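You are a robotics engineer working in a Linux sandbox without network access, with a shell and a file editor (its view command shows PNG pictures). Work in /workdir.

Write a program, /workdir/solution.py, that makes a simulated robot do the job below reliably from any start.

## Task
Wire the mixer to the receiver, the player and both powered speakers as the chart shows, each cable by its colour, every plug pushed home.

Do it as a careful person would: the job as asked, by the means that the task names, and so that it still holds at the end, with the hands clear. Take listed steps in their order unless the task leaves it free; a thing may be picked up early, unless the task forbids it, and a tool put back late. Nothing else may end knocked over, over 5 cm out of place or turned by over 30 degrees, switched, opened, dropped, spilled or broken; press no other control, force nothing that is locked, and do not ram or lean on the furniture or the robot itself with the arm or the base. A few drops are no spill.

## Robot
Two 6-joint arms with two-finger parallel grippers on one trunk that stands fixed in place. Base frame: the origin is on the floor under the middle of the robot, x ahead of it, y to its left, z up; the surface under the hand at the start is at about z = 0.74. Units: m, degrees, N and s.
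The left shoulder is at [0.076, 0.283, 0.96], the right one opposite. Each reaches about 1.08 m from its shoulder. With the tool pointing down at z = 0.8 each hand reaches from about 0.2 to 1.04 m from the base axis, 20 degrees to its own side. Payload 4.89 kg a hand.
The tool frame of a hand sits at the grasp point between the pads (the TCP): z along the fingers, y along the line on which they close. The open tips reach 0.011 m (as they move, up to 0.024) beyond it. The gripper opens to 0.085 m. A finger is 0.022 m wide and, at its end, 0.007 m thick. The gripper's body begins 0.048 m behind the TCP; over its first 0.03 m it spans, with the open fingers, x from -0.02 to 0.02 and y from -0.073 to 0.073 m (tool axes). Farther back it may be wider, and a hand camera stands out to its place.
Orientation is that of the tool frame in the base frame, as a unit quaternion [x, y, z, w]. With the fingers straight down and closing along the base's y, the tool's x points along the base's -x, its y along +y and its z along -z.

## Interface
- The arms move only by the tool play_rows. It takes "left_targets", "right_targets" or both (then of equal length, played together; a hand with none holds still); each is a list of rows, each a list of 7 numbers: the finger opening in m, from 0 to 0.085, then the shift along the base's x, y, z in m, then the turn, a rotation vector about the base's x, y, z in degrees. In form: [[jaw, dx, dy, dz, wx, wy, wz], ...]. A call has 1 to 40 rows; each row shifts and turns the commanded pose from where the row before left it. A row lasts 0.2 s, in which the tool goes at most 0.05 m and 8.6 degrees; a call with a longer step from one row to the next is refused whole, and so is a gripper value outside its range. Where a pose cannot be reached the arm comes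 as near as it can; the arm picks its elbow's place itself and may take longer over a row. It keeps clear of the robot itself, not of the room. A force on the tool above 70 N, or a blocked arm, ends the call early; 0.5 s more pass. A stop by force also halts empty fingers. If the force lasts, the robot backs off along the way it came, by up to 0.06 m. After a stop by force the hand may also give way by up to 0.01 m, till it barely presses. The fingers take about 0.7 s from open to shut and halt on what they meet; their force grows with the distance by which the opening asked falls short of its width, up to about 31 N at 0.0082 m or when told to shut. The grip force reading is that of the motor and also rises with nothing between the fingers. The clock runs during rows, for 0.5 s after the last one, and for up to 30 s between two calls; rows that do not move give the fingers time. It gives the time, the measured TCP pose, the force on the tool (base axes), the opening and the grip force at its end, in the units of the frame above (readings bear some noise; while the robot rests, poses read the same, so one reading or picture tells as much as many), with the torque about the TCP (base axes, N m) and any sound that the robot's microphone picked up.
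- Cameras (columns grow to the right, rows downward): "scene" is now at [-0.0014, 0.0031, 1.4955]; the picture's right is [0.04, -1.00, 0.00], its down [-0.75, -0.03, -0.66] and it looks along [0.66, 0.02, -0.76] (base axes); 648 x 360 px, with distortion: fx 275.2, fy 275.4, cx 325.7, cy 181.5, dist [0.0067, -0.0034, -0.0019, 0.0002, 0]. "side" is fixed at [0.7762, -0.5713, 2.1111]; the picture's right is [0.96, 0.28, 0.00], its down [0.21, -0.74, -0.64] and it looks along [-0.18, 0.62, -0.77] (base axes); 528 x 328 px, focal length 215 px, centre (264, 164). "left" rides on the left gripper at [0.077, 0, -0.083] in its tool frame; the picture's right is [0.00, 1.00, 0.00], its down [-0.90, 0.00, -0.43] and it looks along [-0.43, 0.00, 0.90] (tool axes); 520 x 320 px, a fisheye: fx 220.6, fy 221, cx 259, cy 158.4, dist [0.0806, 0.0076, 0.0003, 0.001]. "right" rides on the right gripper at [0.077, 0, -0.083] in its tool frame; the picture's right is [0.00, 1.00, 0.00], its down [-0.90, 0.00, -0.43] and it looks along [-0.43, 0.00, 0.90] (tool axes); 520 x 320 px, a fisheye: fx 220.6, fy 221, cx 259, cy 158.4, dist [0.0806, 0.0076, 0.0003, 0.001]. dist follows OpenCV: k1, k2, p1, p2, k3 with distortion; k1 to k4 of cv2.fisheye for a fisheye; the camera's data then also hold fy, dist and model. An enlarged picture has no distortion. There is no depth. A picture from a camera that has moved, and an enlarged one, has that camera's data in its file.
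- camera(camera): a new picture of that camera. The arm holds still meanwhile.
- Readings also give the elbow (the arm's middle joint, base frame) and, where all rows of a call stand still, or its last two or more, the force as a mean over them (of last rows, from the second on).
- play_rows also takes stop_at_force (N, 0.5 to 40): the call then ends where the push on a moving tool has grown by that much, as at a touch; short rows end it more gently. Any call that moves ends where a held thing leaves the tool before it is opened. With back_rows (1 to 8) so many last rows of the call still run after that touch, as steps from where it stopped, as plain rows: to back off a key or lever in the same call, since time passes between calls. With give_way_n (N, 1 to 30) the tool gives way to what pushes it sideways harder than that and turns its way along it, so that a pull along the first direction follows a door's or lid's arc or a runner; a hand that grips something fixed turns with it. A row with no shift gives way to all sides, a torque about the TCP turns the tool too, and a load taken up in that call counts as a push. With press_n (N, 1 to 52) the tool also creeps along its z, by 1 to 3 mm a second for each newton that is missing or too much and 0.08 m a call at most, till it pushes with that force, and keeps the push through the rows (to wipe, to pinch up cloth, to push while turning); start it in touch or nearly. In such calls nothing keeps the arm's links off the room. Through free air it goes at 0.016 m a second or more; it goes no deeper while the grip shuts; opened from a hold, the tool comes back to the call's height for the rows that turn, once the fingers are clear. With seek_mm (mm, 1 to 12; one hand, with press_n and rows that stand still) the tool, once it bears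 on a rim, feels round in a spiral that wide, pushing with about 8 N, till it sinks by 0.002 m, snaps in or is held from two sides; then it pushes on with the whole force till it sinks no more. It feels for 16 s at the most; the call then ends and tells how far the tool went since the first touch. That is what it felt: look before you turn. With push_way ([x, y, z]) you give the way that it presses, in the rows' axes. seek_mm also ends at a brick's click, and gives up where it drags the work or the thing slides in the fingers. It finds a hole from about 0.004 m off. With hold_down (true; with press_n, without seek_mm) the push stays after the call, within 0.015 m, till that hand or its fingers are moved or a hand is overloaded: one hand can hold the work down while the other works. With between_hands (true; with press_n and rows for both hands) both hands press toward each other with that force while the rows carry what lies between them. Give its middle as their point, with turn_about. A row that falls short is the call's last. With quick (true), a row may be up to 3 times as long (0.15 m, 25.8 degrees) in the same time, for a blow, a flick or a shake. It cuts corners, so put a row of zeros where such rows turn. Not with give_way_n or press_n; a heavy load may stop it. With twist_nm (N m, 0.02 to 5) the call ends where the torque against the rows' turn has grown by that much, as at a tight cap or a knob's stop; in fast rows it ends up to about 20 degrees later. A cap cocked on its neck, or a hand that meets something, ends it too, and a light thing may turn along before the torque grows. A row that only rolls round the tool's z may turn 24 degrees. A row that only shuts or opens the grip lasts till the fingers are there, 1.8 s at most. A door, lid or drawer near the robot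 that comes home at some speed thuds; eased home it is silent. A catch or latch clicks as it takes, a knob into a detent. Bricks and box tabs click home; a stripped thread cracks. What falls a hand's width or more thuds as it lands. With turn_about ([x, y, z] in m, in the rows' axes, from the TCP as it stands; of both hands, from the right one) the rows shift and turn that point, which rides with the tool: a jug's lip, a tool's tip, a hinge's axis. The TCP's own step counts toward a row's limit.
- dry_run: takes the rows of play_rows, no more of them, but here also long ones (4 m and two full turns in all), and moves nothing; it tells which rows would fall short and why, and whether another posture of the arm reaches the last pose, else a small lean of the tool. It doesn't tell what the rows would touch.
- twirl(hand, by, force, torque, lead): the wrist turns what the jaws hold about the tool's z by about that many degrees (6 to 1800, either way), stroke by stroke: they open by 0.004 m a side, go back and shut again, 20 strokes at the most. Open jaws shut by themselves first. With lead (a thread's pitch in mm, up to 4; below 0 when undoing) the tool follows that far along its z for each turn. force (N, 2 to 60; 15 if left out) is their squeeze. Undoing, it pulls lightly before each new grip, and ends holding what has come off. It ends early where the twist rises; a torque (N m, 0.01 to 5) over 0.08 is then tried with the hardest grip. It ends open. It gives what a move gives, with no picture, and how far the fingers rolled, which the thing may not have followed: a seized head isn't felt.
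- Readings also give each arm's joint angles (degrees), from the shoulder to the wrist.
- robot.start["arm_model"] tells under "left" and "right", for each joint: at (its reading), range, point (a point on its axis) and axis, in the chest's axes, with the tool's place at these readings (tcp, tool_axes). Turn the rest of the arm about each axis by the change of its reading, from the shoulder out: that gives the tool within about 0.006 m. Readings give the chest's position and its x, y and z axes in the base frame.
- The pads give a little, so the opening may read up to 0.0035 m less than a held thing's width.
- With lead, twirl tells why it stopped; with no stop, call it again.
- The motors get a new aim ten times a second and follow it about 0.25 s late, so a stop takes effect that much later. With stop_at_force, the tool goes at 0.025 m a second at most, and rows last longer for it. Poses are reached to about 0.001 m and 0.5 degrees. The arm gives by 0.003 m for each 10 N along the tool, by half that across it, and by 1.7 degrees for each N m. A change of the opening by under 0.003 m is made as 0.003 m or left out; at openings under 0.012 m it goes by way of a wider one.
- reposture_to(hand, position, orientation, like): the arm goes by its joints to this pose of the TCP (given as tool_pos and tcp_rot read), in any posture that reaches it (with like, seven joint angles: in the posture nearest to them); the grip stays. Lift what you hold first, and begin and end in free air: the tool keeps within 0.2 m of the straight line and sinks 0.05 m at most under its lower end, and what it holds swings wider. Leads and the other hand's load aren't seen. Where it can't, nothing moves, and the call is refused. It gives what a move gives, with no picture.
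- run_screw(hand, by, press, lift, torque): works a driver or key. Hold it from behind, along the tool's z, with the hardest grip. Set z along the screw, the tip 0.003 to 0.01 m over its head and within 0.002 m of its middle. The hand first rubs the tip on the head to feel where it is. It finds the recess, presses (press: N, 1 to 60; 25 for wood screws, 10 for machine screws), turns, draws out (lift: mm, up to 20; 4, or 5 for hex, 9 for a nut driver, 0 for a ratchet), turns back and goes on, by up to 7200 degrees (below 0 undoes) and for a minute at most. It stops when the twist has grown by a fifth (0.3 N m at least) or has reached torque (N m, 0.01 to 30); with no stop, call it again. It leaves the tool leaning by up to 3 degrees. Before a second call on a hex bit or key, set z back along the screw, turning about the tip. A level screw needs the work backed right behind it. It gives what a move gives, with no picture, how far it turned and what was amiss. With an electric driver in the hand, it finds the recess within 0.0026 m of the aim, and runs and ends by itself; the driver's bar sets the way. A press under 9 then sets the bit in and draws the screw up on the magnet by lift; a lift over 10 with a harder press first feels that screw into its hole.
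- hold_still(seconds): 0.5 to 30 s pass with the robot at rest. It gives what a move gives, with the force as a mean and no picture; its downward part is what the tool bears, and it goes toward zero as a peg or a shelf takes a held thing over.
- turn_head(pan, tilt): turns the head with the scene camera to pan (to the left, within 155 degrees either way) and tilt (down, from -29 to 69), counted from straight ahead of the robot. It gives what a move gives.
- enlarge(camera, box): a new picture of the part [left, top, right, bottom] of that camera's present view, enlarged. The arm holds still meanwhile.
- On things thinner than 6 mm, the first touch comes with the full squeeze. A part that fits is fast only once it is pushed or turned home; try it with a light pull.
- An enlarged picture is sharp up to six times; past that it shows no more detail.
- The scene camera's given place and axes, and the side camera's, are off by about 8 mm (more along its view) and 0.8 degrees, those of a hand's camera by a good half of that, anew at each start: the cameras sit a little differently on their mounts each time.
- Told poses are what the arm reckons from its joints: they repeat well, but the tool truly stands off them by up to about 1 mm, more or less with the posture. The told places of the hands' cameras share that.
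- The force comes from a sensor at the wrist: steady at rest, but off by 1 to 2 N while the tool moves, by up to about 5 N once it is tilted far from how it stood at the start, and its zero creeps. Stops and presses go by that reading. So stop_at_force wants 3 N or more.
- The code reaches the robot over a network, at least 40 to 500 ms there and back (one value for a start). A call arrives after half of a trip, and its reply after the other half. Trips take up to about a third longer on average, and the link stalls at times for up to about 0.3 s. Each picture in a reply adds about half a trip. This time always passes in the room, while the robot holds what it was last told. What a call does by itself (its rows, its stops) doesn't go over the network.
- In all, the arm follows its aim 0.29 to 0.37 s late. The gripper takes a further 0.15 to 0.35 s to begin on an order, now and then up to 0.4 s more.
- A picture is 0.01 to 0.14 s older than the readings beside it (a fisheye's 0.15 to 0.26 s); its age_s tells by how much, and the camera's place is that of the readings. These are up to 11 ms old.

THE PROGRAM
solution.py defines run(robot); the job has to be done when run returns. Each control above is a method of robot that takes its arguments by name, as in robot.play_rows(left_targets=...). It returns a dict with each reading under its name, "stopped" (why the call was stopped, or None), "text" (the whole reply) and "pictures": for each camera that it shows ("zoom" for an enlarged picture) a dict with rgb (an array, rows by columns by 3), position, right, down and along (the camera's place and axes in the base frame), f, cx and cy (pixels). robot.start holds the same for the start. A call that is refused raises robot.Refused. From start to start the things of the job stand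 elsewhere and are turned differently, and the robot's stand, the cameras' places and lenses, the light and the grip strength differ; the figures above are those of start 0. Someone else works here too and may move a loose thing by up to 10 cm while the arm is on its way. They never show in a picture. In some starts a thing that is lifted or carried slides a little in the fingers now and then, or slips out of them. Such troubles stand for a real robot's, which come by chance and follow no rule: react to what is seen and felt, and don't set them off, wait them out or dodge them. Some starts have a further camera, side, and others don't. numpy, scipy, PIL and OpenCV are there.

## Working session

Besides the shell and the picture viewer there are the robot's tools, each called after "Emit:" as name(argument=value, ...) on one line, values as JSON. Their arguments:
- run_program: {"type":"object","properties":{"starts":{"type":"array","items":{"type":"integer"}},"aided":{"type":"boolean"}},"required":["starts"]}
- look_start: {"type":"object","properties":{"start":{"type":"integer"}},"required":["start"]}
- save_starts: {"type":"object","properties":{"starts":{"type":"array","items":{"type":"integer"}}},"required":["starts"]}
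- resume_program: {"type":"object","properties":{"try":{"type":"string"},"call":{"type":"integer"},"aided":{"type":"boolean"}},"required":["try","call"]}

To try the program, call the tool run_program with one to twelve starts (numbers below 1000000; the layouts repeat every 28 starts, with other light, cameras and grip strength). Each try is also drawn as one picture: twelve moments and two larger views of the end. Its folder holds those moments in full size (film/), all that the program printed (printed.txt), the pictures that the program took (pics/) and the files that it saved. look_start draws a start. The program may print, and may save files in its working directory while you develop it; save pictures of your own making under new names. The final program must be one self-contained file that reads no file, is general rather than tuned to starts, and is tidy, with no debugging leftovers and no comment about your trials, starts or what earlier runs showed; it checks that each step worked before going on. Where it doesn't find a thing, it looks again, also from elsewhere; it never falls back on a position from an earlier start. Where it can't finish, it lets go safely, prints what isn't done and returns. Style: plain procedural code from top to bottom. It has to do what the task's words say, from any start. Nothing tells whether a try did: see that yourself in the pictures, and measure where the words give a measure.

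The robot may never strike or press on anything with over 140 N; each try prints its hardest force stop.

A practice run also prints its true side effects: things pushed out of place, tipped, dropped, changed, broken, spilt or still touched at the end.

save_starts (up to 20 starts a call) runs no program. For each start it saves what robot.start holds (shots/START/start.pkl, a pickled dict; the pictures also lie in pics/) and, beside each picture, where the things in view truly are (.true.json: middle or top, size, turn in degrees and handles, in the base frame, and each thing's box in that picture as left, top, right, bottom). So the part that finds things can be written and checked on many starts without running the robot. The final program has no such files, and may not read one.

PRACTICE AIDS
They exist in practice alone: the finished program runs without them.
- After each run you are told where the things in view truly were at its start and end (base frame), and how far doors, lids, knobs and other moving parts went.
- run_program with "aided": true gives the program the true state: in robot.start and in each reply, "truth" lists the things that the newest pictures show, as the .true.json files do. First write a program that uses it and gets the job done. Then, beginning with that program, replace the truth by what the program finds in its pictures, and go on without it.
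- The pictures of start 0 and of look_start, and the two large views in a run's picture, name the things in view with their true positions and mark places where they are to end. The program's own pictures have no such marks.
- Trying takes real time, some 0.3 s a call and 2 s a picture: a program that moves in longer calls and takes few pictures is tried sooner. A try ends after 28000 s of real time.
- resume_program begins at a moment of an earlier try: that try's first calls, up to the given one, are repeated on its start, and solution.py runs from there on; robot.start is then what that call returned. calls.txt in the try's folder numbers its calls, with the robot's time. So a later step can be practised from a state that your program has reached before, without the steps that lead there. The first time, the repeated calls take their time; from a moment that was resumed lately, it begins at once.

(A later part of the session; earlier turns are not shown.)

Emit:
run_program(starts=[0,1,2,4,6,11,13,15,16,17,18,20], aided=true)

```text
start 0: the program ran to its end; ended at 1860 s after 338 calls; force stops 0; side effects: none; picture: runs/012_start0/film.png
truly, at the start (base frame, m): white cable middle [0.714, -0.254, 0.743]; white female plug middle [0.66, -0.1, 0.749], turned -175.0 degrees; white male plug middle [0.701, -0.092, 0.749], turned 19.0 degrees; orange cable middle [0.743, -0.336, 0.744]; orange female plug middle [0.7, -0.208, 0.749], turned -169.0 degrees; orange male plug middle [0.737, -0.191, 0.749], turned 148.0 degrees; yellow cable middle [0.653, 0.36, 0.743]; yellow female plug middle [0.617, 0.237, 0.749], turned 25.0 degrees; yellow male plug middle [0.658, 0.231, 0.749], turned 137.0 degrees; green cable middle [0.76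, 0.305, 0.743]; green female plug middle [0.74, 0.198, 0.749], turned -9.0 degrees; green male plug middle [0.777, 0.177, 0.749], turned 9.0 degrees; purple cable middle [0.559, 0.379, 0.743]; purple jack plug middle [0.518, 0.248, 0.747], turned 9.0 degrees; purple jack plug middle [0.559, 0.241, 0.747], turned 156.0 degrees; demo mixer right output middle [0.577, -0.07, 0.78], slid to -0.0 (shut 0.0, open 0.0)
truly, at the end (base frame, m): white cable middle [0.632, 0.129, 0.853]; white female plug middle [0.578, -0.029, 0.8], turned -36.0 degrees; white male plug middle [0.766, 0.355, 0.845], turned -90.0 degrees; orange cable middle [0.621, -0.086, 0.819]; orange female plug middle [0.678, -0.091, 0.75], turned 178.0 degrees; orange male plug middle [0.751, -0.16, 0.751], turned -116.0 degrees; yellow cable middle [0.58, 0.059, 0.845]; yellow female plug middle [0.711, 0.077, 0.8], turned 92.0 degrees; yellow male plug middle [0.578, 0.13, 0.8], turned -173.0 degrees; green cable middle [0.654, 0.009, 0.856]; green female plug middle [0.711, 0.026, 0.798], turned 95.0 degrees; green male plug middle [0.578, 0.09, 0.8], turned 23.0 degrees; purple cable middle [0.571, -0.038, 0.831]; purple jack plug middle [0.577, 0.05, 0.791], turned -180.0 degrees; purple jack plug middle [0.72, -0.053, 0.852], turned 90.0 degrees
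truly, parts that move: demo mixer right output slides from 0 (shut) to 0 (open) mm: -0 at the start, -0 to -0 on the way, -0 at the end; demo mixer channel one socket slides from 0 (shut) to 0 (open) mm: -0 at the start, -0 to -0 on the way, -0 at the end; right demo speaker input slides from 0 (shut) to 0 (open) mm: 0 at the start, 0 to 0 on the way, 0 at the end; right demo speaker link output slides from 0 (shut) to 0 (open) mm: 0 at the start, 0 to 0 on the way, 0 at the end; demo mixer left output slides from 0 (shut) to 0 (open) mm: -0 at the start, -0 to -0 on the way, -0 at the end; demo mixer channel two socket slides from 0 (shut) to 0 (open) mm: -0 at the start, -0 to -0 on the way, -0 at the end; left demo speaker link output slides from 0 (shut) to 0 (open) mm: 0 at the start, 0 to 0 on the way, 0 at the end; left demo speaker input slides from 0 (shut) to 0 (open) mm: 0 at the start, 0 to 0 on the way, 0 at the end
Not done: orange cable to OUT R, orange cable to right INPUT
REAL {'play_rows': (234, 3559), 'enlarge': (104, 312)} 4026 cpu 139

start 1: the program ran to its end; ended at 1937 s after 367 calls; force stops 0; side effects: none; picture: runs/012_start1/film.png
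truly, at the start (base frame, m): white cable middle [0.522, -0.34, 0.743]; white female plug middle [0.531, -0.177, 0.749], turned 162.0 degrees; white male plug middle [0.572, -0.185, 0.749], turned 0.0 degrees; orange cable middle [0.643, -0.216, 0.743]; orange female plug middle [0.714, -0.091, 0.749], turned 139.0 degrees; orange male plug middle [0.747, -0.117, 0.749], turned -28.0 degrees; yellow cable middle [0.645, 0.355, 0.743]; yellow female plug middle [0.662, 0.228, 0.749], turned 51.0 degrees; yellow male plug middle [0.702, 0.24, 0.749], turned 154.0 degrees; green cable middle [0.807, 0.28, 0.743]; green female plug middle [0.772, 0.168, 0.749], turned -8.0 degrees; green male plug middle [0.81, 0.149, 0.749], turned -7.0 degrees; purple cable middle [0.49, 0.368, 0.743]; purple jack plug middle [0.513, 0.232, 0.747], turned 41.0 degrees; purple jack plug middle [0.552, 0.245, 0.747], turned -177.0 degrees; demo mixer right output middle [0.627, -0.07, 0.78], slid to -0.0 (shut 0.0, open 0.0)
truly, at the end (base frame, m): white cable middle [0.638, 0.179, 0.847]; white female plug middle [0.627, -0.03, 0.8], turned -11.0 degrees; white male plug middle [0.816, 0.356, 0.845], turned -92.0 degrees; orange cable middle [0.629, -0.288, 0.745]; orange female plug middle [0.732, -0.206, 0.75], turned -163.0 degrees; orange male plug middle [0.712, -0.165, 0.749], turned 29.0 degrees; yellow cable middle [0.668, 0.16, 0.809]; yellow female plug middle [0.761, 0.078, 0.799], turned 88.0 degrees; yellow male plug middle [0.628, 0.132, 0.801], turned 154.0 degrees; green cable middle [0.621, 0.087, 0.808]; green female plug middle [0.76, 0.028, 0.798], turned 89.0 degrees; green male plug middle [0.627, 0.09, 0.8], turned -49.0 degrees; purple cable middle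 [0.629, -0.047, 0.827]; purple jack plug middle [0.627, 0.05, 0.791], turned -178.0 degrees; purple jack plug middle [0.77, -0.053, 0.852], turned 90.0 degrees
truly, parts that move: demo mixer right output slides from 0 (shut) to 0 (open) mm: -0 at the start, -0 to -0 on the way, -0 at the end; demo mixer channel one socket slides from 0 (shut) to 0 (open) mm: -0 at the start, -0 to -0 on the way, -0 at the end; right demo speaker input slides from 0 (shut) to 0 (open) mm: 0 at the start, 0 to 0 on the way, 0 at the end; right demo speaker link output slides from 0 (shut) to 0 (open) mm: 0 at the start, 0 to 0 on the way, 0 at the end; demo mixer left output slides from 0 (shut) to 0 (open) mm: -0 at the start, -0 to -0 on the way, -0 at the end; demo mixer channel two socket slides from 0 (shut) to 0 (open) mm: -0 at the start, -0 to -0 on the way, -0 at the end; receiver output a slides from 0 (shut) to 0 (open) mm: 0 at the start, 0 to 0 on the way, -0 at the end; left demo speaker link output slides from 0 (shut) to 0 (open) mm: 0 at the start, 0 to 0 on the way, 0 at the end
Not done: orange cable to OUT R, orange cable to right INPUT
REAL {'play_rows': (247, 3528), 'enlarge': (120, 341)} 4119 cpu 217

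start 2: the program ran to its end; ended at 1780 s after 319 calls; force stops 0; side effects: none; picture: runs/012_start2/film.png
truly, at the start (base frame, m): white cable middle [0.361, -0.406, 0.737]; white female plug middle [0.414, -0.251, 0.749], turned -30.0 degrees; white male plug middle [0.451, -0.272, 0.749], turned -26.0 degrees; orange cable middle [0.704, -0.404, 0.743]; orange female plug middle [0.67, -0.271, 0.749], turned -168.0 degrees; orange male plug middle [0.71, -0.258, 0.749], turned 155.0 degrees; yellow cable middle [0.506, 0.228, 0.751]; yellow female plug middle [0.548, 0.116, 0.749], turned -145.0 degrees; yellow male plug middle [0.571, 0.115, 0.749], turned -145.0 degrees; green cable middle [0.63, 0.17, 0.743]; green female plug middle [0.632, 0.041, 0.749], turned 54.0 degrees; green male plug middle [0.673, 0.049, 0.749], turned 157.0 degrees; purple cable middle [0.481, 0.253, 0.746]; purple jack plug middle [0.411, 0.141, 0.749], turned 171.0 degrees; purple jack plug middle [0.452, 0.121, 0.747], turned 171.0 degrees; left demo speaker input middle [0.736, 0.255, 0.845], slid to 0.0 (shut 0.0, open 0.0)
truly, at the end (base frame, m): white cable middle [0.625, -0.203, 0.797]; white female plug middle [0.528, -0.13, 0.8], turned 15.0 degrees; white male plug middle [0.471, -0.26, 0.749], turned -77.0 degrees; orange cable middle [0.704, -0.404, 0.743]; orange female plug middle [0.67, -0.271, 0.749], turned -168.0 degrees; orange male plug middle [0.71, -0.258, 0.749], turned 155.0 degrees; yellow cable middle [0.511, 0.0, 0.814]; yellow female plug middle [0.661, -0.023, 0.798], turned 93.0 degrees; yellow male plug middle [0.527, 0.031, 0.8], turned 132.0 degrees; green cable middle [0.576, 0.021, 0.81]; green female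 plug middle [0.661, -0.072, 0.799], turned 90.0 degrees; green male plug middle [0.527, -0.01, 0.8], turned -148.0 degrees; purple cable middle [0.557, -0.051, 0.822]; purple jack plug middle [0.527, -0.05, 0.791], turned 10.0 degrees; purple jack plug middle [0.67, -0.153, 0.852], turned 89.0 degrees; right demo speaker link output middle [0.737, -0.455, 0.845], slid to 0.0 (shut 0.0, open 0.0)
truly, parts that move: left demo speaker input slides from 0 (shut) to 0 (open) mm: 0 at the start, 0 to 0 on the way, 0 at the end; right demo speaker input slides from 0 (shut) to 0 (open) mm: 0 at the start, 0 to 0 on the way, 0 at the end; demo mixer right output slides from 0 (shut) to 0 (open) mm: -0 at the start, -0 to -0 on the way, -0 at the end; right demo speaker link output slides from 0 (shut) to 0 (open) mm: 0 at the start, 0 to 0 on the way, 0 at the end; demo mixer left output slides from 0 (shut) to 0 (open) mm: -0 at the start, -0 to -0 on the way, -0 at the end; demo mixer channel two socket slides from 0 (shut) to 0 (open) mm: -0 at the start, -0 to -0 on the way, -0 at the end; left demo speaker link output slides from 0 (shut) to 0 (open) mm: 0 at the start, 0 to 0 on the way, 0 at the end; receiver output b slides from 0 (shut) to 0 (open) mm: 0 at the start, 0 to 0 on the way, 0 at the end
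Not done: white cable to left INPUT, orange cable to OUT R, orange cable to right INPUT
REAL {'play_rows': (211, 3000), 'enlarge': (108, 336)} 3562 cpu 203

start 4: the program ran to its end; ended at 1886 s after 384 calls; force stops 0; side effects: none; picture: runs/012_start4/film.png
truly, at the start (base frame, m): white cable middle [0.674, -0.211, 0.745]; white female plug middle [0.637, -0.053, 0.749], turned -3.0 degrees; white male plug middle [0.683, -0.048, 0.75], turned -1.0 degrees; orange cable middle [0.715, -0.064, 0.743]; orange female plug middle [0.765, 0.07, 0.749], turned 145.0 degrees; orange male plug middle [0.801, 0.05, 0.749], turned -21.0 degrees; yellow cable middle [0.766, 0.448, 0.743]; yellow female plug middle [0.711, 0.331, 0.749], turned 17.0 degrees; yellow male plug middle [0.752, 0.32, 0.749], turned 129.0 degrees; green cable middle [0.832, 0.399, 0.743]; green female plug middle [0.815, 0.272, 0.749], turned 47.0 degrees; green male plug middle [0.857, 0.273, 0.749], turned 151.0 degrees; purple cable middle [0.545, 0.475, 0.743]; purple jack plug middle [0.596, 0.347, 0.747], turned 153.0 degrees; purple jack plug middle [0.632, 0.368, 0.747], turned -159.0 degrees; demo mixer channel one socket middle [0.677, 0.23, 0.78], slid to -0.0 (shut 0.0, open 0.0)
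truly, at the end (base frame, m): white cable middle [0.572, 0.045, 0.793]; white female plug middle [0.678, 0.07, 0.8], turned 32.0 degrees; white male plug middle [0.671, -0.068, 0.75], turned -107.0 degrees; orange cable middle [0.685, -0.24, 0.743]; orange female plug middle [0.707, -0.124, 0.75], turned -44.0 degrees; orange male plug middle [0.796, -0.117, 0.749], turned -3.0 degrees; yellow cable middle [0.681, 0.16, 0.844]; yellow female plug middle [0.811, 0.177, 0.798], turned -93.0 degrees; yellow male plug middle [0.679, 0.23, 0.8], turned 178.0 degrees; green cable middle [0.67, 0.151, 0.827]; green female plug middle [0.811, 0.127, 0.799], turned 91.0 degrees; green male plug middle [0.677, 0.19, 0.8], turned -32.0 degrees; purple cable middle [0.718, 0.091, 0.783]; purple jack plug middle [0.677, 0.15, 0.791], turned 179.0 degrees; purple jack plug middle [0.73, 0.236, 0.747], turned 174.0 degrees
truly, parts that move: demo mixer channel one socket slides from 0 (shut) to 0 (open) mm: -0 at the start, -0 to -0 on the way, -0 at the end; demo mixer right output slides from 0 (shut) to 0 (open) mm: -0 at the start, -0 to -0 on the way, -0 at the end; demo mixer channel two socket slides from 0 (shut) to 0 (open) mm: -0 at the start, -0 to -0 on the way, -0 at the end; right demo speaker input slides from 0 (shut) to 0 (open) mm: 0 at the start, 0 to 0 on the way, 0 at the end; right demo speaker link output slides from 0 (shut) to 0 (open) mm: 0 at the start, 0 to 0 on the way, 0 at the end; demo mixer left output slides from 0 (shut) to 0 (open) mm: -0 at the start, -0 to -0 on the way, -0 at the end; receiver output a slides from 0 (shut) to 0 (open) mm: 0 at the start, 0 to 0 on the way, 0 at the end; left demo speaker link output slides from 0 (shut)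 to 0 (open) mm: 0 at the start, 0 to 0 on the way, 0 at the end
Not done: purple cable to LINE OUT, white cable to left INPUT, orange cable to OUT R, orange cable to right INPUT
REAL {'play_rows': (256, 2900), 'enlarge': (128, 346)} 3518 cpu 250

start 6: the program ran to its end; ended at 1848 s after 391 calls; force stops 0; side effects: none; picture: runs/012_start6/film.png
truly, at the start (base frame, m): white cable middle [0.795, -0.278, 0.743]; white female plug middle [0.822, -0.142, 0.749], turned -177.0 degrees; white male plug middle [0.861, -0.129, 0.749], turned 130.0 degrees; orange cable middle [0.896, -0.358, 0.743]; orange female plug middle [0.851, -0.226, 0.749], turned -167.0 degrees; orange male plug middle [0.89, -0.212, 0.749], turned 126.0 degrees; yellow cable middle [0.728, 0.308, 0.746]; yellow female plug middle [0.756, 0.184, 0.749], turned 17.0 degrees; yellow male plug middle [0.797, 0.198, 0.749], turned 24.0 degrees; green cable middle [0.854, 0.254, 0.743]; green female plug middle [0.873, 0.127, 0.749], turned 61.0 degrees; green male plug middle [0.913, 0.14, 0.749], turned 166.0 degrees; purple cable middle [0.696, 0.324, 0.744]; purple jack plug middle [0.67, 0.189, 0.747], turned 177.0 degrees; purple jack plug middle [0.703, 0.187, 0.747], turned 176.0 degrees; demo mixer right output middle [0.727, -0.12, 0.78], slid to -0.0 (shut 0.0, open 0.0)
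truly, at the end (base frame, m): white cable middle [0.745, 0.125, 0.835]; white female plug middle [0.726, -0.079, 0.8], turned -12.0 degrees; white male plug middle [0.916, 0.305, 0.845], turned -89.0 degrees; orange cable middle [0.896, -0.359, 0.743]; orange female plug middle [0.854, -0.229, 0.749], turned 179.0 degrees; orange male plug middle [0.895, -0.211, 0.749], turned 76.0 degrees; yellow cable middle [0.6, 0.062, 0.74]; yellow female plug middle [0.56, 0.063, 0.538], turned -92.0 degrees; yellow male plug middle [0.726, 0.081, 0.8], turned 5.0 degrees; green cable middle [0.765, -0.041, 0.856]; green female plug middle [0.861, -0.023, 0.799], turned 90.0 degrees; green male plug middle [0.728, 0.041, 0.8], turned -73.0 degrees; purple cable middle [0.728, -0.072, 0.877]; purple jack plug middle [0.727, 0.0, 0.791], turned 167.0 degrees; purple jack plug middle [0.87, -0.103, 0.852], turned 90.0 degrees
truly, parts that move: demo mixer right output slides from 0 (shut) to 0 (open) mm: -0 at the start, -0 to -0 on the way, -0 at the end; right demo speaker input slides from 0 (shut) to 0 (open) mm: 0 at the start, 0 to 0 on the way, 0 at the end; right demo speaker link output slides from 0 (shut) to 0 (open) mm: 0 at the start, 0 to 0 on the way, 0 at the end; demo mixer left output slides from 0 (shut) to 0 (open) mm: -0 at the start, -0 to -0 on the way, -0 at the end; demo mixer channel two socket slides from 0 (shut) to 0 (open) mm: -0 at the start, -0 to -0 on the way, -0 at the end; left demo speaker link output slides from 0 (shut) to 0 (open) mm: 0 at the start, 0 to 0 on the way, 0 at the end; left demo speaker input slides from 0 (shut) to 0 (open) mm: 0 at the start, 0 to 0 on the way, 0 at the end; receiver output b slides from 0 (shut) to 0 (open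) mm: 0 at the start, 0 to 0 on the way, 0 at the end
Not done: yellow cable to OUT A, orange cable to OUT R, orange cable to right INPUT
REAL {'play_rows': (265, 3957), 'enlarge': (126, 339)} 4458 cpu 146

start 11: the program ran to its end; ended at 1849 s after 358 calls; force stops 0; side effects: none; picture: runs/012_start11/film.png
truly, at the start (base frame, m): white cable middle [0.706, -0.351, 0.743]; white female plug middle [0.677, -0.19, 0.749], turned 176.0 degrees; white male plug middle [0.718, -0.188, 0.749], turned 10.0 degrees; orange cable middle [0.811, -0.316, 0.743]; orange female plug middle [0.765, -0.18, 0.749], turned -174.0 degrees; orange male plug middle [0.806, -0.173, 0.749], turned 21.0 degrees; yellow cable middle [0.805, 0.257, 0.743]; yellow female plug middle [0.76, 0.137, 0.749], turned 19.0 degrees; yellow male plug middle [0.801, 0.129, 0.749], turned 135.0 degrees; green cable middle [0.848, 0.277, 0.745]; green female plug middle [0.862, 0.157, 0.749], turned 13.0 degrees; green male plug middle [0.903, 0.159, 0.749], turned 24.0 degrees; purple cable middle [0.663, 0.331, 0.743]; purple jack plug middle [0.562, 0.237, 0.747], turned -20.0 degrees; purple jack plug middle [0.595, 0.211, 0.747], turned 127.0 degrees; left demo speaker input middle [0.886, 0.355, 0.845], slid to 0.0 (shut 0.0, open 0.0)
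truly, at the end (base frame, m): white cable middle [0.69, 0.166, 0.86]; white female plug middle [0.677, -0.029, 0.8], turned -8.0 degrees; white male plug middle [0.866, 0.355, 0.845], turned -90.0 degrees; orange cable middle [0.811, -0.316, 0.743]; orange female plug middle [0.765, -0.18, 0.749], turned -174.0 degrees; orange male plug middle [0.806, -0.173, 0.749], turned 21.0 degrees; yellow cable middle [0.686, 0.074, 0.828]; yellow female plug middle [0.811, 0.076, 0.799], turned 94.0 degrees; yellow male plug middle [0.677, 0.13, 0.8], turned -106.0 degrees; green cable middle [0.671, 0.049, 0.831]; green female plug middle [0.811, 0.027, 0.798], turned 92.0 degrees; green male plug middle [0.678, 0.089, 0.8], turned -65.0 degrees; purple cable middle [0.669, -0.042, 0.863]; purple jack plug middle [0.677, 0.05, 0.791], turned -177.0 degrees; purple jack plug middle [0.82, -0.053, 0.852], turned 90.0 degrees
truly, parts that move: left demo speaker input slides from 0 (shut) to 0 (open) mm: 0 at the start, 0 to 0 on the way, 0 at the end; demo mixer right output slides from 0 (shut) to 0 (open) mm: -0 at the start, -0 to -0 on the way, -0 at the end; demo mixer channel one socket slides from 0 (shut) to 0 (open) mm: -0 at the start, -0 to -0 on the way, -0 at the end; right demo speaker input slides from 0 (shut) to 0 (open) mm: 0 at the start, 0 to 0 on the way, 0 at the end; right demo speaker link output slides from 0 (shut) to 0 (open) mm: 0 at the start, 0 to 0 on the way, 0 at the end; demo mixer left output slides from 0 (shut) to 0 (open) mm: -0 at the start, -0 to -0 on the way, -0 at the end; demo mixer channel two socket slides from 0 (shut) to 0 (open) mm: -0 at the start, -0 to -0 on the way, -0 at the end; receiver output a slides from 0 (shut)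 to 0 (open) mm: 0 at the start, 0 to 0 on the way, -0 at the end
Not done: orange cable to OUT R, orange cable to right INPUT
REAL {'play_rows': (246, 3147), 'enlarge': (112, 339)} 3656 cpu 143

start 13: the program ran to its end; ended at 1891 s after 403 calls; force stops 0; side effects: none; picture: runs/012_start13/film.png
truly, at the start (base frame, m): white cable middle [0.583, -0.287, 0.743]; white female plug middle [0.538, -0.13, 0.749], turned -178.0 degrees; white male plug middle [0.579, -0.124, 0.749], turned 16.0 degrees; orange cable middle [0.763, -0.212, 0.743]; orange female plug middle [0.717, -0.076, 0.749], turned -174.0 degrees; orange male plug middle [0.758, -0.069, 0.749], turned 21.0 degrees; yellow cable middle [0.65, 0.431, 0.743]; yellow female plug middle [0.656, 0.302, 0.749], turned 123.0 degrees; yellow male plug middle [0.696, 0.312, 0.749], turned 178.0 degrees; green cable middle [0.798, 0.305, 0.743]; green female plug middle [0.842, 0.203, 0.749], turned 26.0 degrees; green male plug middle [0.884, 0.209, 0.749], turned 36.0 degrees; purple cable middle [0.574, 0.428, 0.743]; purple jack plug middle [0.548, 0.293, 0.747], turned 14.0 degrees; purple jack plug middle [0.59, 0.291, 0.747], turned 158.0 degrees; left demo speaker link output middle [0.836, 0.345, 0.845], slid to 0.0 (shut 0.0, open 0.0)
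truly, at the end (base frame, m): white cable middle [0.742, -0.057, 0.763]; white female plug middle [0.614, 0.045, 0.798], turned -86.0 degrees; white male plug middle [0.589, -0.12, 0.75], turned 84.0 degrees; orange cable middle [0.763, -0.212, 0.743]; orange female plug middle [0.717, -0.076, 0.75], turned -172.0 degrees; orange male plug middle [0.759, -0.069, 0.749], turned 152.0 degrees; yellow cable middle [0.645, 0.114, 0.857]; yellow female plug middle [0.761, 0.127, 0.798], turned 90.0 degrees; yellow male plug middle [0.628, 0.179, 0.801], turned 180.0 degrees; green cable middle [0.649, 0.046, 0.801]; green female plug middle [0.761, 0.077, 0.799], turned -92.0 degrees; green male plug middle [0.627, 0.14, 0.8], turned 6.0 degrees; purple cable middle [0.605, 0.041, 0.861]; purple jack plug middle [0.627, 0.1, 0.792], turned 168.0 degrees; purple jack plug middle [0.769, -0.003, 0.852], turned 89.0 degrees
truly, parts that move: left demo speaker link output slides from 0 (shut) to 0 (open) mm: 0 at the start, 0 to 0 on the way, 0 at the end; demo mixer channel one socket slides from 0 (shut) to 0 (open) mm: -0 at the start, -0 to -0 on the way, -0 at the end; right demo speaker input slides from 0 (shut) to 0 (open) mm: 0 at the start, 0 to 0 on the way, 0 at the end; right demo speaker link output slides from 0 (shut) to 0 (open) mm: 0 at the start, 0 to 0 on the way, 0 at the end; demo mixer left output slides from 0 (shut) to 0 (open) mm: -0 at the start, -0 to -0 on the way, -0 at the end; demo mixer channel two socket slides from 0 (shut) to 0 (open) mm: -0 at the start, -0 to -0 on the way, -0 at the end; receiver output a slides from 0 (shut) to 0 (open) mm: 0 at the start, 0 to 0 on the way, 0 at the end; left demo speaker input slides from 0 (shut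) to 0 (open) mm: 0 at the start, 0 to 0 on the way, 0 at the end
Not done: white cable to OUT L, white cable to left INPUT, orange cable to OUT R, orange cable to right INPUT
REAL {'play_rows': (284, 4015), 'enlarge': (119, 342)} 4556 cpu 172

start 15: the program ran to its end; ended at 1939 s after 337 calls; force stops 0; side effects: none; picture: runs/012_start15/film.png
truly, at the start (base frame, m): white cable middle [0.644, -0.264, 0.743]; white female plug middle [0.607, -0.106, 0.749], turned 178.0 degrees; white male plug middle [0.648, -0.101, 0.749], turned 13.0 degrees; orange cable middle [0.7, -0.353, 0.744]; orange female plug middle [0.695, -0.236, 0.749], turned -163.0 degrees; orange male plug middle [0.731, -0.214, 0.749], turned 171.0 degrees; yellow cable middle [0.638, 0.189, 0.743]; yellow female plug middle [0.622, 0.061, 0.749], turned 147.0 degrees; yellow male plug middle [0.663, 0.064, 0.749], turned 172.0 degrees; green cable middle [0.581, 0.278, 0.743]; green female plug middle [0.561, 0.151, 0.749], turned 34.0 degrees; green male plug middle [0.602, 0.151, 0.749], turned 172.0 degrees; purple cable middle [0.503, 0.341, 0.743]; purple jack plug middle [0.475, 0.206, 0.747], turned 15.0 degrees; purple jack plug middle [0.517, 0.204, 0.747], turned 162.0 degrees; left demo speaker input middle [0.736, 0.305, 0.845], slid to 0.0 (shut 0.0, open 0.0)
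truly, at the end (base frame, m): white cable middle [0.572, 0.116, 0.83]; white female plug middle [0.528, -0.078, 0.801], turned 56.0 degrees; white male plug middle [0.638, 0.349, 0.749], turned 12.0 degrees; orange cable middle [0.7, -0.353, 0.743]; orange female plug middle [0.694, -0.236, 0.75], turned 44.0 degrees; orange male plug middle [0.731, -0.214, 0.749], turned 165.0 degrees; yellow cable middle [0.555, 0.118, 0.812]; yellow female plug middle [0.661, 0.027, 0.798], turned -88.0 degrees; yellow male plug middle [0.527, 0.08, 0.8], turned 166.0 degrees; green cable middle [0.507, 0.012, 0.821]; green female plug middle [0.661, -0.023, 0.799], turned 89.0 degrees; green male plug middle [0.527, 0.04, 0.8], turned 98.0 degrees; purple cable middle [0.516, -0.084, 0.868]; purple jack plug middle [0.527, 0.0, 0.791], turned 178.0 degrees; purple jack plug middle [0.67, -0.103, 0.852], turned 90.0 degrees; right demo speaker link output middle [0.736, -0.405, 0.845], slid to 0.0 (shut 0.0, open 0.0)
truly, parts that move: left demo speaker input slides from 0 (shut) to 0 (open) mm: 0 at the start, 0 to 0 on the way, -0 at the end; demo mixer right output slides from 0 (shut) to 0 (open) mm: -0 at the start, -0 to -0 on the way, -0 at the end; right demo speaker input slides from 0 (shut) to 0 (open) mm: 0 at the start, 0 to 0 on the way, 0 at the end; right demo speaker link output slides from 0 (shut) to 0 (open) mm: 0 at the start, 0 to 0 on the way, 0 at the end; demo mixer left output slides from 0 (shut) to 0 (open) mm: -0 at the start, -0 to -0 on the way, -0 at the end; demo mixer channel two socket slides from 0 (shut) to 0 (open) mm: -0 at the start, -0 to -0 on the way, -0 at the end; left demo speaker link output slides from 0 (shut) to 0 (open) mm: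 0 at the start, 0 to 0 on the way, 0 at the end; receiver output a slides from 0 (shut) to 0 (open) mm: 0 at the start, 0 to 0 on the way, 0 at the end
Not done: white cable to left INPUT, orange cable to OUT R, orange cable to right INPUT
REAL {'play_rows': (234, 3618), 'enlarge': (103, 300)} 4091 cpu 131

start 16: the program ran to its end; ended at 1868 s after 348 calls; force stops 0; side effects: none; picture: runs/012_start16/film.png
truly, at the start (base frame, m): white cable middle [0.551, -0.263, 0.743]; white female plug middle [0.604, -0.108, 0.749], turned -26.0 degrees; white male plug middle [0.642, -0.127, 0.749], turned -25.0 degrees; orange cable middle [0.781, -0.242, 0.743]; orange female plug middle [0.791, -0.099, 0.749], turned 164.0 degrees; orange male plug middle [0.832, -0.108, 0.749], turned -1.0 degrees; yellow cable middle [0.689, 0.394, 0.745]; yellow female plug middle [0.707, 0.267, 0.749], turned -164.0 degrees; yellow male plug middle [0.746, 0.28, 0.749], turned -165.0 degrees; green cable middle [0.861, 0.333, 0.743]; green female plug middle [0.847, 0.222, 0.749], turned -3.0 degrees; green male plug middle [0.887, 0.207, 0.749], turned 12.0 degrees; purple cable middle [0.63, 0.419, 0.745]; purple jack plug middle [0.562, 0.3, 0.747], turned 157.0 degrees; purple jack plug middle [0.596, 0.287, 0.747], turned 159.0 degrees; demo mixer right output middle [0.677, -0.02, 0.78], slid to -0.0 (shut 0.0, open 0.0)
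truly, at the end (base frame, m): white cable middle [0.763, 0.234, 0.892]; white female plug middle [0.677, 0.022, 0.801], turned 11.0 degrees; white male plug middle [0.864, 0.404, 0.846], turned -87.0 degrees; orange cable middle [0.781, -0.242, 0.743]; orange female plug middle [0.791, -0.099, 0.749], turned 164.0 degrees; orange male plug middle [0.832, -0.108, 0.749], turned 76.0 degrees; yellow cable middle [0.732, 0.105, 0.798]; yellow female plug middle [0.811, 0.127, 0.799], turned 89.0 degrees; yellow male plug middle [0.677, 0.18, 0.8], turned -129.0 degrees; green cable middle [0.688, 0.089, 0.843]; green female plug middle [0.811, 0.077, 0.798], turned 91.0 degrees; green male plug middle [0.678, 0.14, 0.8], turned -29.0 degrees; purple cable middle [0.759, 0.038, 0.825]; purple jack plug middle [0.677, 0.1, 0.791], turned 178.0 degrees; purple jack plug middle [0.82, -0.003, 0.852], turned 89.0 degrees
truly, parts that move: demo mixer right output slides from 0 (shut) to 0 (open) mm: -0 at the start, -0 to -0 on the way, -0 at the end; demo mixer channel one socket slides from 0 (shut) to 0 (open) mm: -0 at the start, -0 to -0 on the way, -0 at the end; right demo speaker input slides from 0 (shut) to 0 (open) mm: 0 at the start, 0 to 0 on the way, 0 at the end; right demo speaker link output slides from 0 (shut) to 0 (open) mm: 0 at the start, 0 to 0 on the way, 0 at the end; demo mixer left output slides from 0 (shut) to 0 (open) mm: -0 at the start, -0 to -0 on the way, 0 at the end; demo mixer channel two socket slides from 0 (shut) to 0 (open) mm: -0 at the start, -0 to -0 on the way, -0 at the end; receiver output a slides from 0 (shut) to 0 (open) mm: 0 at the start, 0 to 0 on the way, 0 at the end; left demo speaker link output slides from 0 (shut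) to 0 (open) mm: 0 at the start, 0 to 0 on the way, 0 at the end
Not done: orange cable to OUT R, orange cable to right INPUT
REAL {'play_rows': (246, 3234), 'enlarge': (102, 299)} 3705 cpu 147

start 17: the program ran to its end; ended at 1824 s after 364 calls; force stops 0; side effects: none; picture: runs/012_start17/film.png
truly, at the start (base frame, m): white cable middle [0.633, -0.278, 0.743]; white female plug middle [0.669, -0.146, 0.749], turned 179.0 degrees; white male plug middle [0.71, -0.137, 0.749], turned 113.0 degrees; orange cable middle [0.717, -0.421, 0.743]; orange female plug middle [0.656, -0.292, 0.749], turned -166.0 degrees; orange male plug middle [0.696, -0.28, 0.749], turned 29.0 degrees; yellow cable middle [0.632, 0.289, 0.743]; yellow female plug middle [0.616, 0.162, 0.749], turned 34.0 degrees; yellow male plug middle [0.657, 0.163, 0.749], turned 146.0 degrees; green cable middle [0.719, 0.209, 0.743]; green female plug middle [0.672, 0.09, 0.749], turned 33.0 degrees; green male plug middle [0.713, 0.081, 0.749], turned 136.0 degrees; purple cable middle [0.457, 0.309, 0.743]; purple jack plug middle [0.496, 0.178, 0.747], turned 44.0 degrees; purple jack plug middle [0.534, 0.196, 0.747], turned -169.0 degrees; left demo speaker input middle [0.786, 0.305, 0.845], slid to 0.0 (shut 0.0, open 0.0)
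truly, at the end (base frame, m): white cable middle [0.515, -0.402, 0.743]; white female plug middle [0.492, -0.258, 0.749], turned -165.0 degrees; white male plug middle [0.589, -0.256, 0.749], turned 100.0 degrees; orange cable middle [0.717, -0.422, 0.743]; orange female plug middle [0.656, -0.293, 0.749], turned 145.0 degrees; orange male plug middle [0.696, -0.28, 0.749], turned 31.0 degrees; yellow cable middle [0.597, -0.001, 0.817]; yellow female plug middle [0.711, 0.027, 0.799], turned 90.0 degrees; yellow male plug middle [0.579, 0.08, 0.8], turned -180.0 degrees; green cable middle [0.576, -0.047, 0.82]; green female plug middle [0.711, -0.023, 0.798], turned -90.0 degrees; green male plug middle [0.579, 0.04, 0.801], turned 139.0 degrees; purple cable middle [0.569, -0.095, 0.827]; purple jack plug middle [0.72, -0.103, 0.852], turned -90.0 degrees; purple jack plug middle [0.577, 0.0, 0.791], turned 175.0 degrees
truly, parts that move: left demo speaker input slides from 0 (shut) to 0 (open) mm: 0 at the start, 0 to 0 on the way, 0 at the end; demo mixer right output slides from 0 (shut) to 0 (open) mm: -0 at the start, -0 to -0 on the way, -0 at the end; right demo speaker input slides from 0 (shut) to 0 (open) mm: 0 at the start, 0 to 0 on the way, 0 at the end; right demo speaker link output slides from 0 (shut) to 0 (open) mm: 0 at the start, 0 to 0 on the way, 0 at the end; demo mixer left output slides from 0 (shut) to 0 (open) mm: -0 at the start, -0 to -0 on the way, -0 at the end; demo mixer channel two socket slides from 0 (shut) to 0 (open) mm: -0 at the start, -0 to -0 on the way, -0 at the end; receiver output a slides from 0 (shut) to 0 (open) mm: 0 at the start, 0 to 0 on the way, -0 at the end; left demo speaker link output slides from 0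 (shut) to 0 (open) mm: 0 at the start, 0 to 0 on the way, -0 at the end
Not done: white cable to OUT L, white cable to left INPUT, orange cable to OUT R, orange cable to right INPUT
REAL {'play_rows': (241, 2959), 'enlarge': (123, 350)} 3592 cpu 241

start 18: the program ran to its end; ended at 1788 s after 339 calls; force stops 0; side effects: none; picture: runs/012_start18/film.png
truly, at the start (base frame, m): white cable middle [0.512, -0.324, 0.743]; white female plug middle [0.531, -0.161, 0.749], turned 159.0 degrees; white male plug middle [0.571, -0.171, 0.749], turned -7.0 degrees; orange cable middle [0.74, -0.21, 0.743]; orange female plug middle [0.797, -0.078, 0.749], turned 145.0 degrees; orange male plug middle [0.832, -0.1, 0.749], turned -20.0 degrees; yellow cable middle [0.681, 0.429, 0.743]; yellow female plug middle [0.65, 0.304, 0.749], turned 28.0 degrees; yellow male plug middle [0.692, 0.301, 0.749], turned 140.0 degrees; green cable middle [0.809, 0.347, 0.743]; green female plug middle [0.781, 0.235, 0.749], turned -5.0 degrees; green male plug middle [0.819, 0.216, 0.749], turned 1.0 degrees; purple cable middle [0.571, 0.454, 0.743]; purple jack plug middle [0.561, 0.317, 0.747], turned 23.0 degrees; purple jack plug middle [0.603, 0.321, 0.747], turned 170.0 degrees; left demo speaker input middle [0.836, 0.405, 0.845], slid to 0.0 (shut 0.0, open 0.0)
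truly, at the end (base frame, m): white cable middle [0.512, -0.324, 0.743]; white female plug middle [0.531, -0.161, 0.749], turned 159.0 degrees; white male plug middle [0.571, -0.171, 0.749], turned -7.0 degrees; orange cable middle [0.74, -0.21, 0.743]; orange female plug middle [0.797, -0.078, 0.749], turned 145.0 degrees; orange male plug middle [0.832, -0.1, 0.749], turned -20.0 degrees; yellow cable middle [0.69, 0.1, 0.853]; yellow female plug middle [0.761, 0.126, 0.798], turned 94.0 degrees; yellow male plug middle [0.628, 0.179, 0.801], turned 179.0 degrees; green cable middle [0.66, 0.066, 0.863]; green female plug middle [0.761, 0.077, 0.799], turned 91.0 degrees; green male plug middle [0.627, 0.14, 0.8], turned -157.0 degrees; purple cable middle [0.622, 0.001, 0.826]; purple jack plug middle [0.77, -0.003, 0.852], turned -90.0 degrees; purple jack plug middle [0.627, 0.1, 0.791], turned 180.0 degrees
truly, parts that move: left demo speaker input slides from 0 (shut) to 0 (open) mm: 0 at the start, 0 to 0 on the way, 0 at the end; demo mixer right output slides from 0 (shut) to 0 (open) mm: -0 at the start, -0 to -0 on the way, -0 at the end; demo mixer channel one socket slides from 0 (shut) to 0 (open) mm: -0 at the start, -0 to -0 on the way, -0 at the end; right demo speaker input slides from 0 (shut) to 0 (open) mm: 0 at the start, 0 to 0 on the way, 0 at the end; right demo speaker link output slides from 0 (shut) to 0 (open) mm: 0 at the start, 0 to 0 on the way, 0 at the end; demo mixer left output slides from 0 (shut) to 0 (open) mm: -0 at the start, -0 to -0 on the way, -0 at the end; demo mixer channel two socket slides from 0 (shut) to 0 (open) mm: -0 at the start, -0 to -0 on the way, -0 at the end; receiver output a slides from 0 (shut) to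 0 (open) mm: 0 at the start, 0 to 0 on the way, -0 at the end
Not done: white cable to OUT L, white cable to left INPUT, orange cable to OUT R, orange cable to right INPUT
REAL {'play_rows': (239, 3403), 'enlarge': (100, 321)} 3836 cpu 99

start 20: the program ran to its end; ended at 1794 s after 332 calls; force stops 0; side effects: none; picture: runs/012_start20/film.png
truly, at the start (base frame, m): white cable middle [0.572, -0.245, 0.743]; white female plug middle [0.553, -0.083, 0.749], turned 173.0 degrees; white male plug middle [0.594, -0.083, 0.749], turned 7.0 degrees; orange cable middle [0.734, -0.22, 0.743]; orange female plug middle [0.71, -0.079, 0.749], turned 178.0 degrees; orange male plug middle [0.752, -0.078, 0.749], turned 13.0 degrees; yellow cable middle [0.682, 0.484, 0.743]; yellow female plug middle [0.664, 0.357, 0.749], turned 33.0 degrees; yellow male plug middle [0.705, 0.357, 0.749], turned 146.0 degrees; green cable middle [0.775, 0.361, 0.743]; green female plug middle [0.709, 0.251, 0.749], turned 24.0 degrees; green male plug middle [0.748, 0.236, 0.749], turned 127.0 degrees; purple cable middle [0.488, 0.473, 0.743]; purple jack plug middle [0.485, 0.336, 0.747], turned 26.0 degrees; purple jack plug middle [0.527, 0.342, 0.747], turned 173.0 degrees; right demo speaker input middle [0.836, -0.195, 0.845], slid to 0.0 (shut 0.0, open 0.0)
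truly, at the end (base frame, m): white cable middle [0.683, 0.274, 0.829]; white female plug middle [0.627, 0.07, 0.8], turned 58.0 degrees; white male plug middle [0.816, 0.455, 0.845], turned 68.0 degrees; orange cable middle [0.657, -0.112, 0.808]; orange female plug middle [0.627, 0.03, 0.8], turned 32.0 degrees; orange male plug middle [0.816, -0.195, 0.846], turned -105.0 degrees; yellow cable middle [0.66, 0.136, 0.855]; yellow female plug middle [0.76, 0.176, 0.799], turned 102.0 degrees; yellow male plug middle [0.628, 0.23, 0.8], turned -179.0 degrees; green cable middle [0.665, 0.105, 0.853]; green female plug middle [0.761, 0.127, 0.797], turned 93.0 degrees; green male plug middle [0.628, 0.19, 0.801], turned -52.0 degrees; purple cable middle [0.618, 0.087, 0.856]; purple jack plug middle [0.627, 0.15, 0.791], turned -179.0 degrees; purple jack plug middle [0.77, 0.047, 0.852], turned 90.0 degrees
truly, parts that move: right demo speaker input slides from 0 (shut) to 0 (open) mm: 0 at the start, 0 to 0 on the way, 0 at the end; demo mixer channel two socket slides from 0 (shut) to 0 (open) mm: -0 at the start, -0 to -0 on the way, -0 at the end; right demo speaker link output slides from 0 (shut) to 0 (open) mm: 0 at the start, 0 to 0 on the way, 0 at the end; demo mixer left output slides from 0 (shut) to 0 (open) mm: -0 at the start, -0 to -0 on the way, -0 at the end; demo mixer channel one socket slides from 0 (shut) to 0 (open) mm: -0 at the start, -0 to -0 on the way, -0 at the end; receiver output a slides from 0 (shut) to 0 (open) mm: 0 at the start, 0 to 0 on the way, -0 at the end; left demo speaker link output slides from 0 (shut) to 0 (open) mm: 0 at the start, 0 to 0 on the way, 0 at the end; left demo speaker input slides from 0 (shut) to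 0 (open) mm: 0 at the start, 0 to 0 on the way, 0 at the end
All ten plugs are home.
REAL {'play_rows': (228, 3713), 'enlarge': (104, 279)} 4167 cpu 140
```

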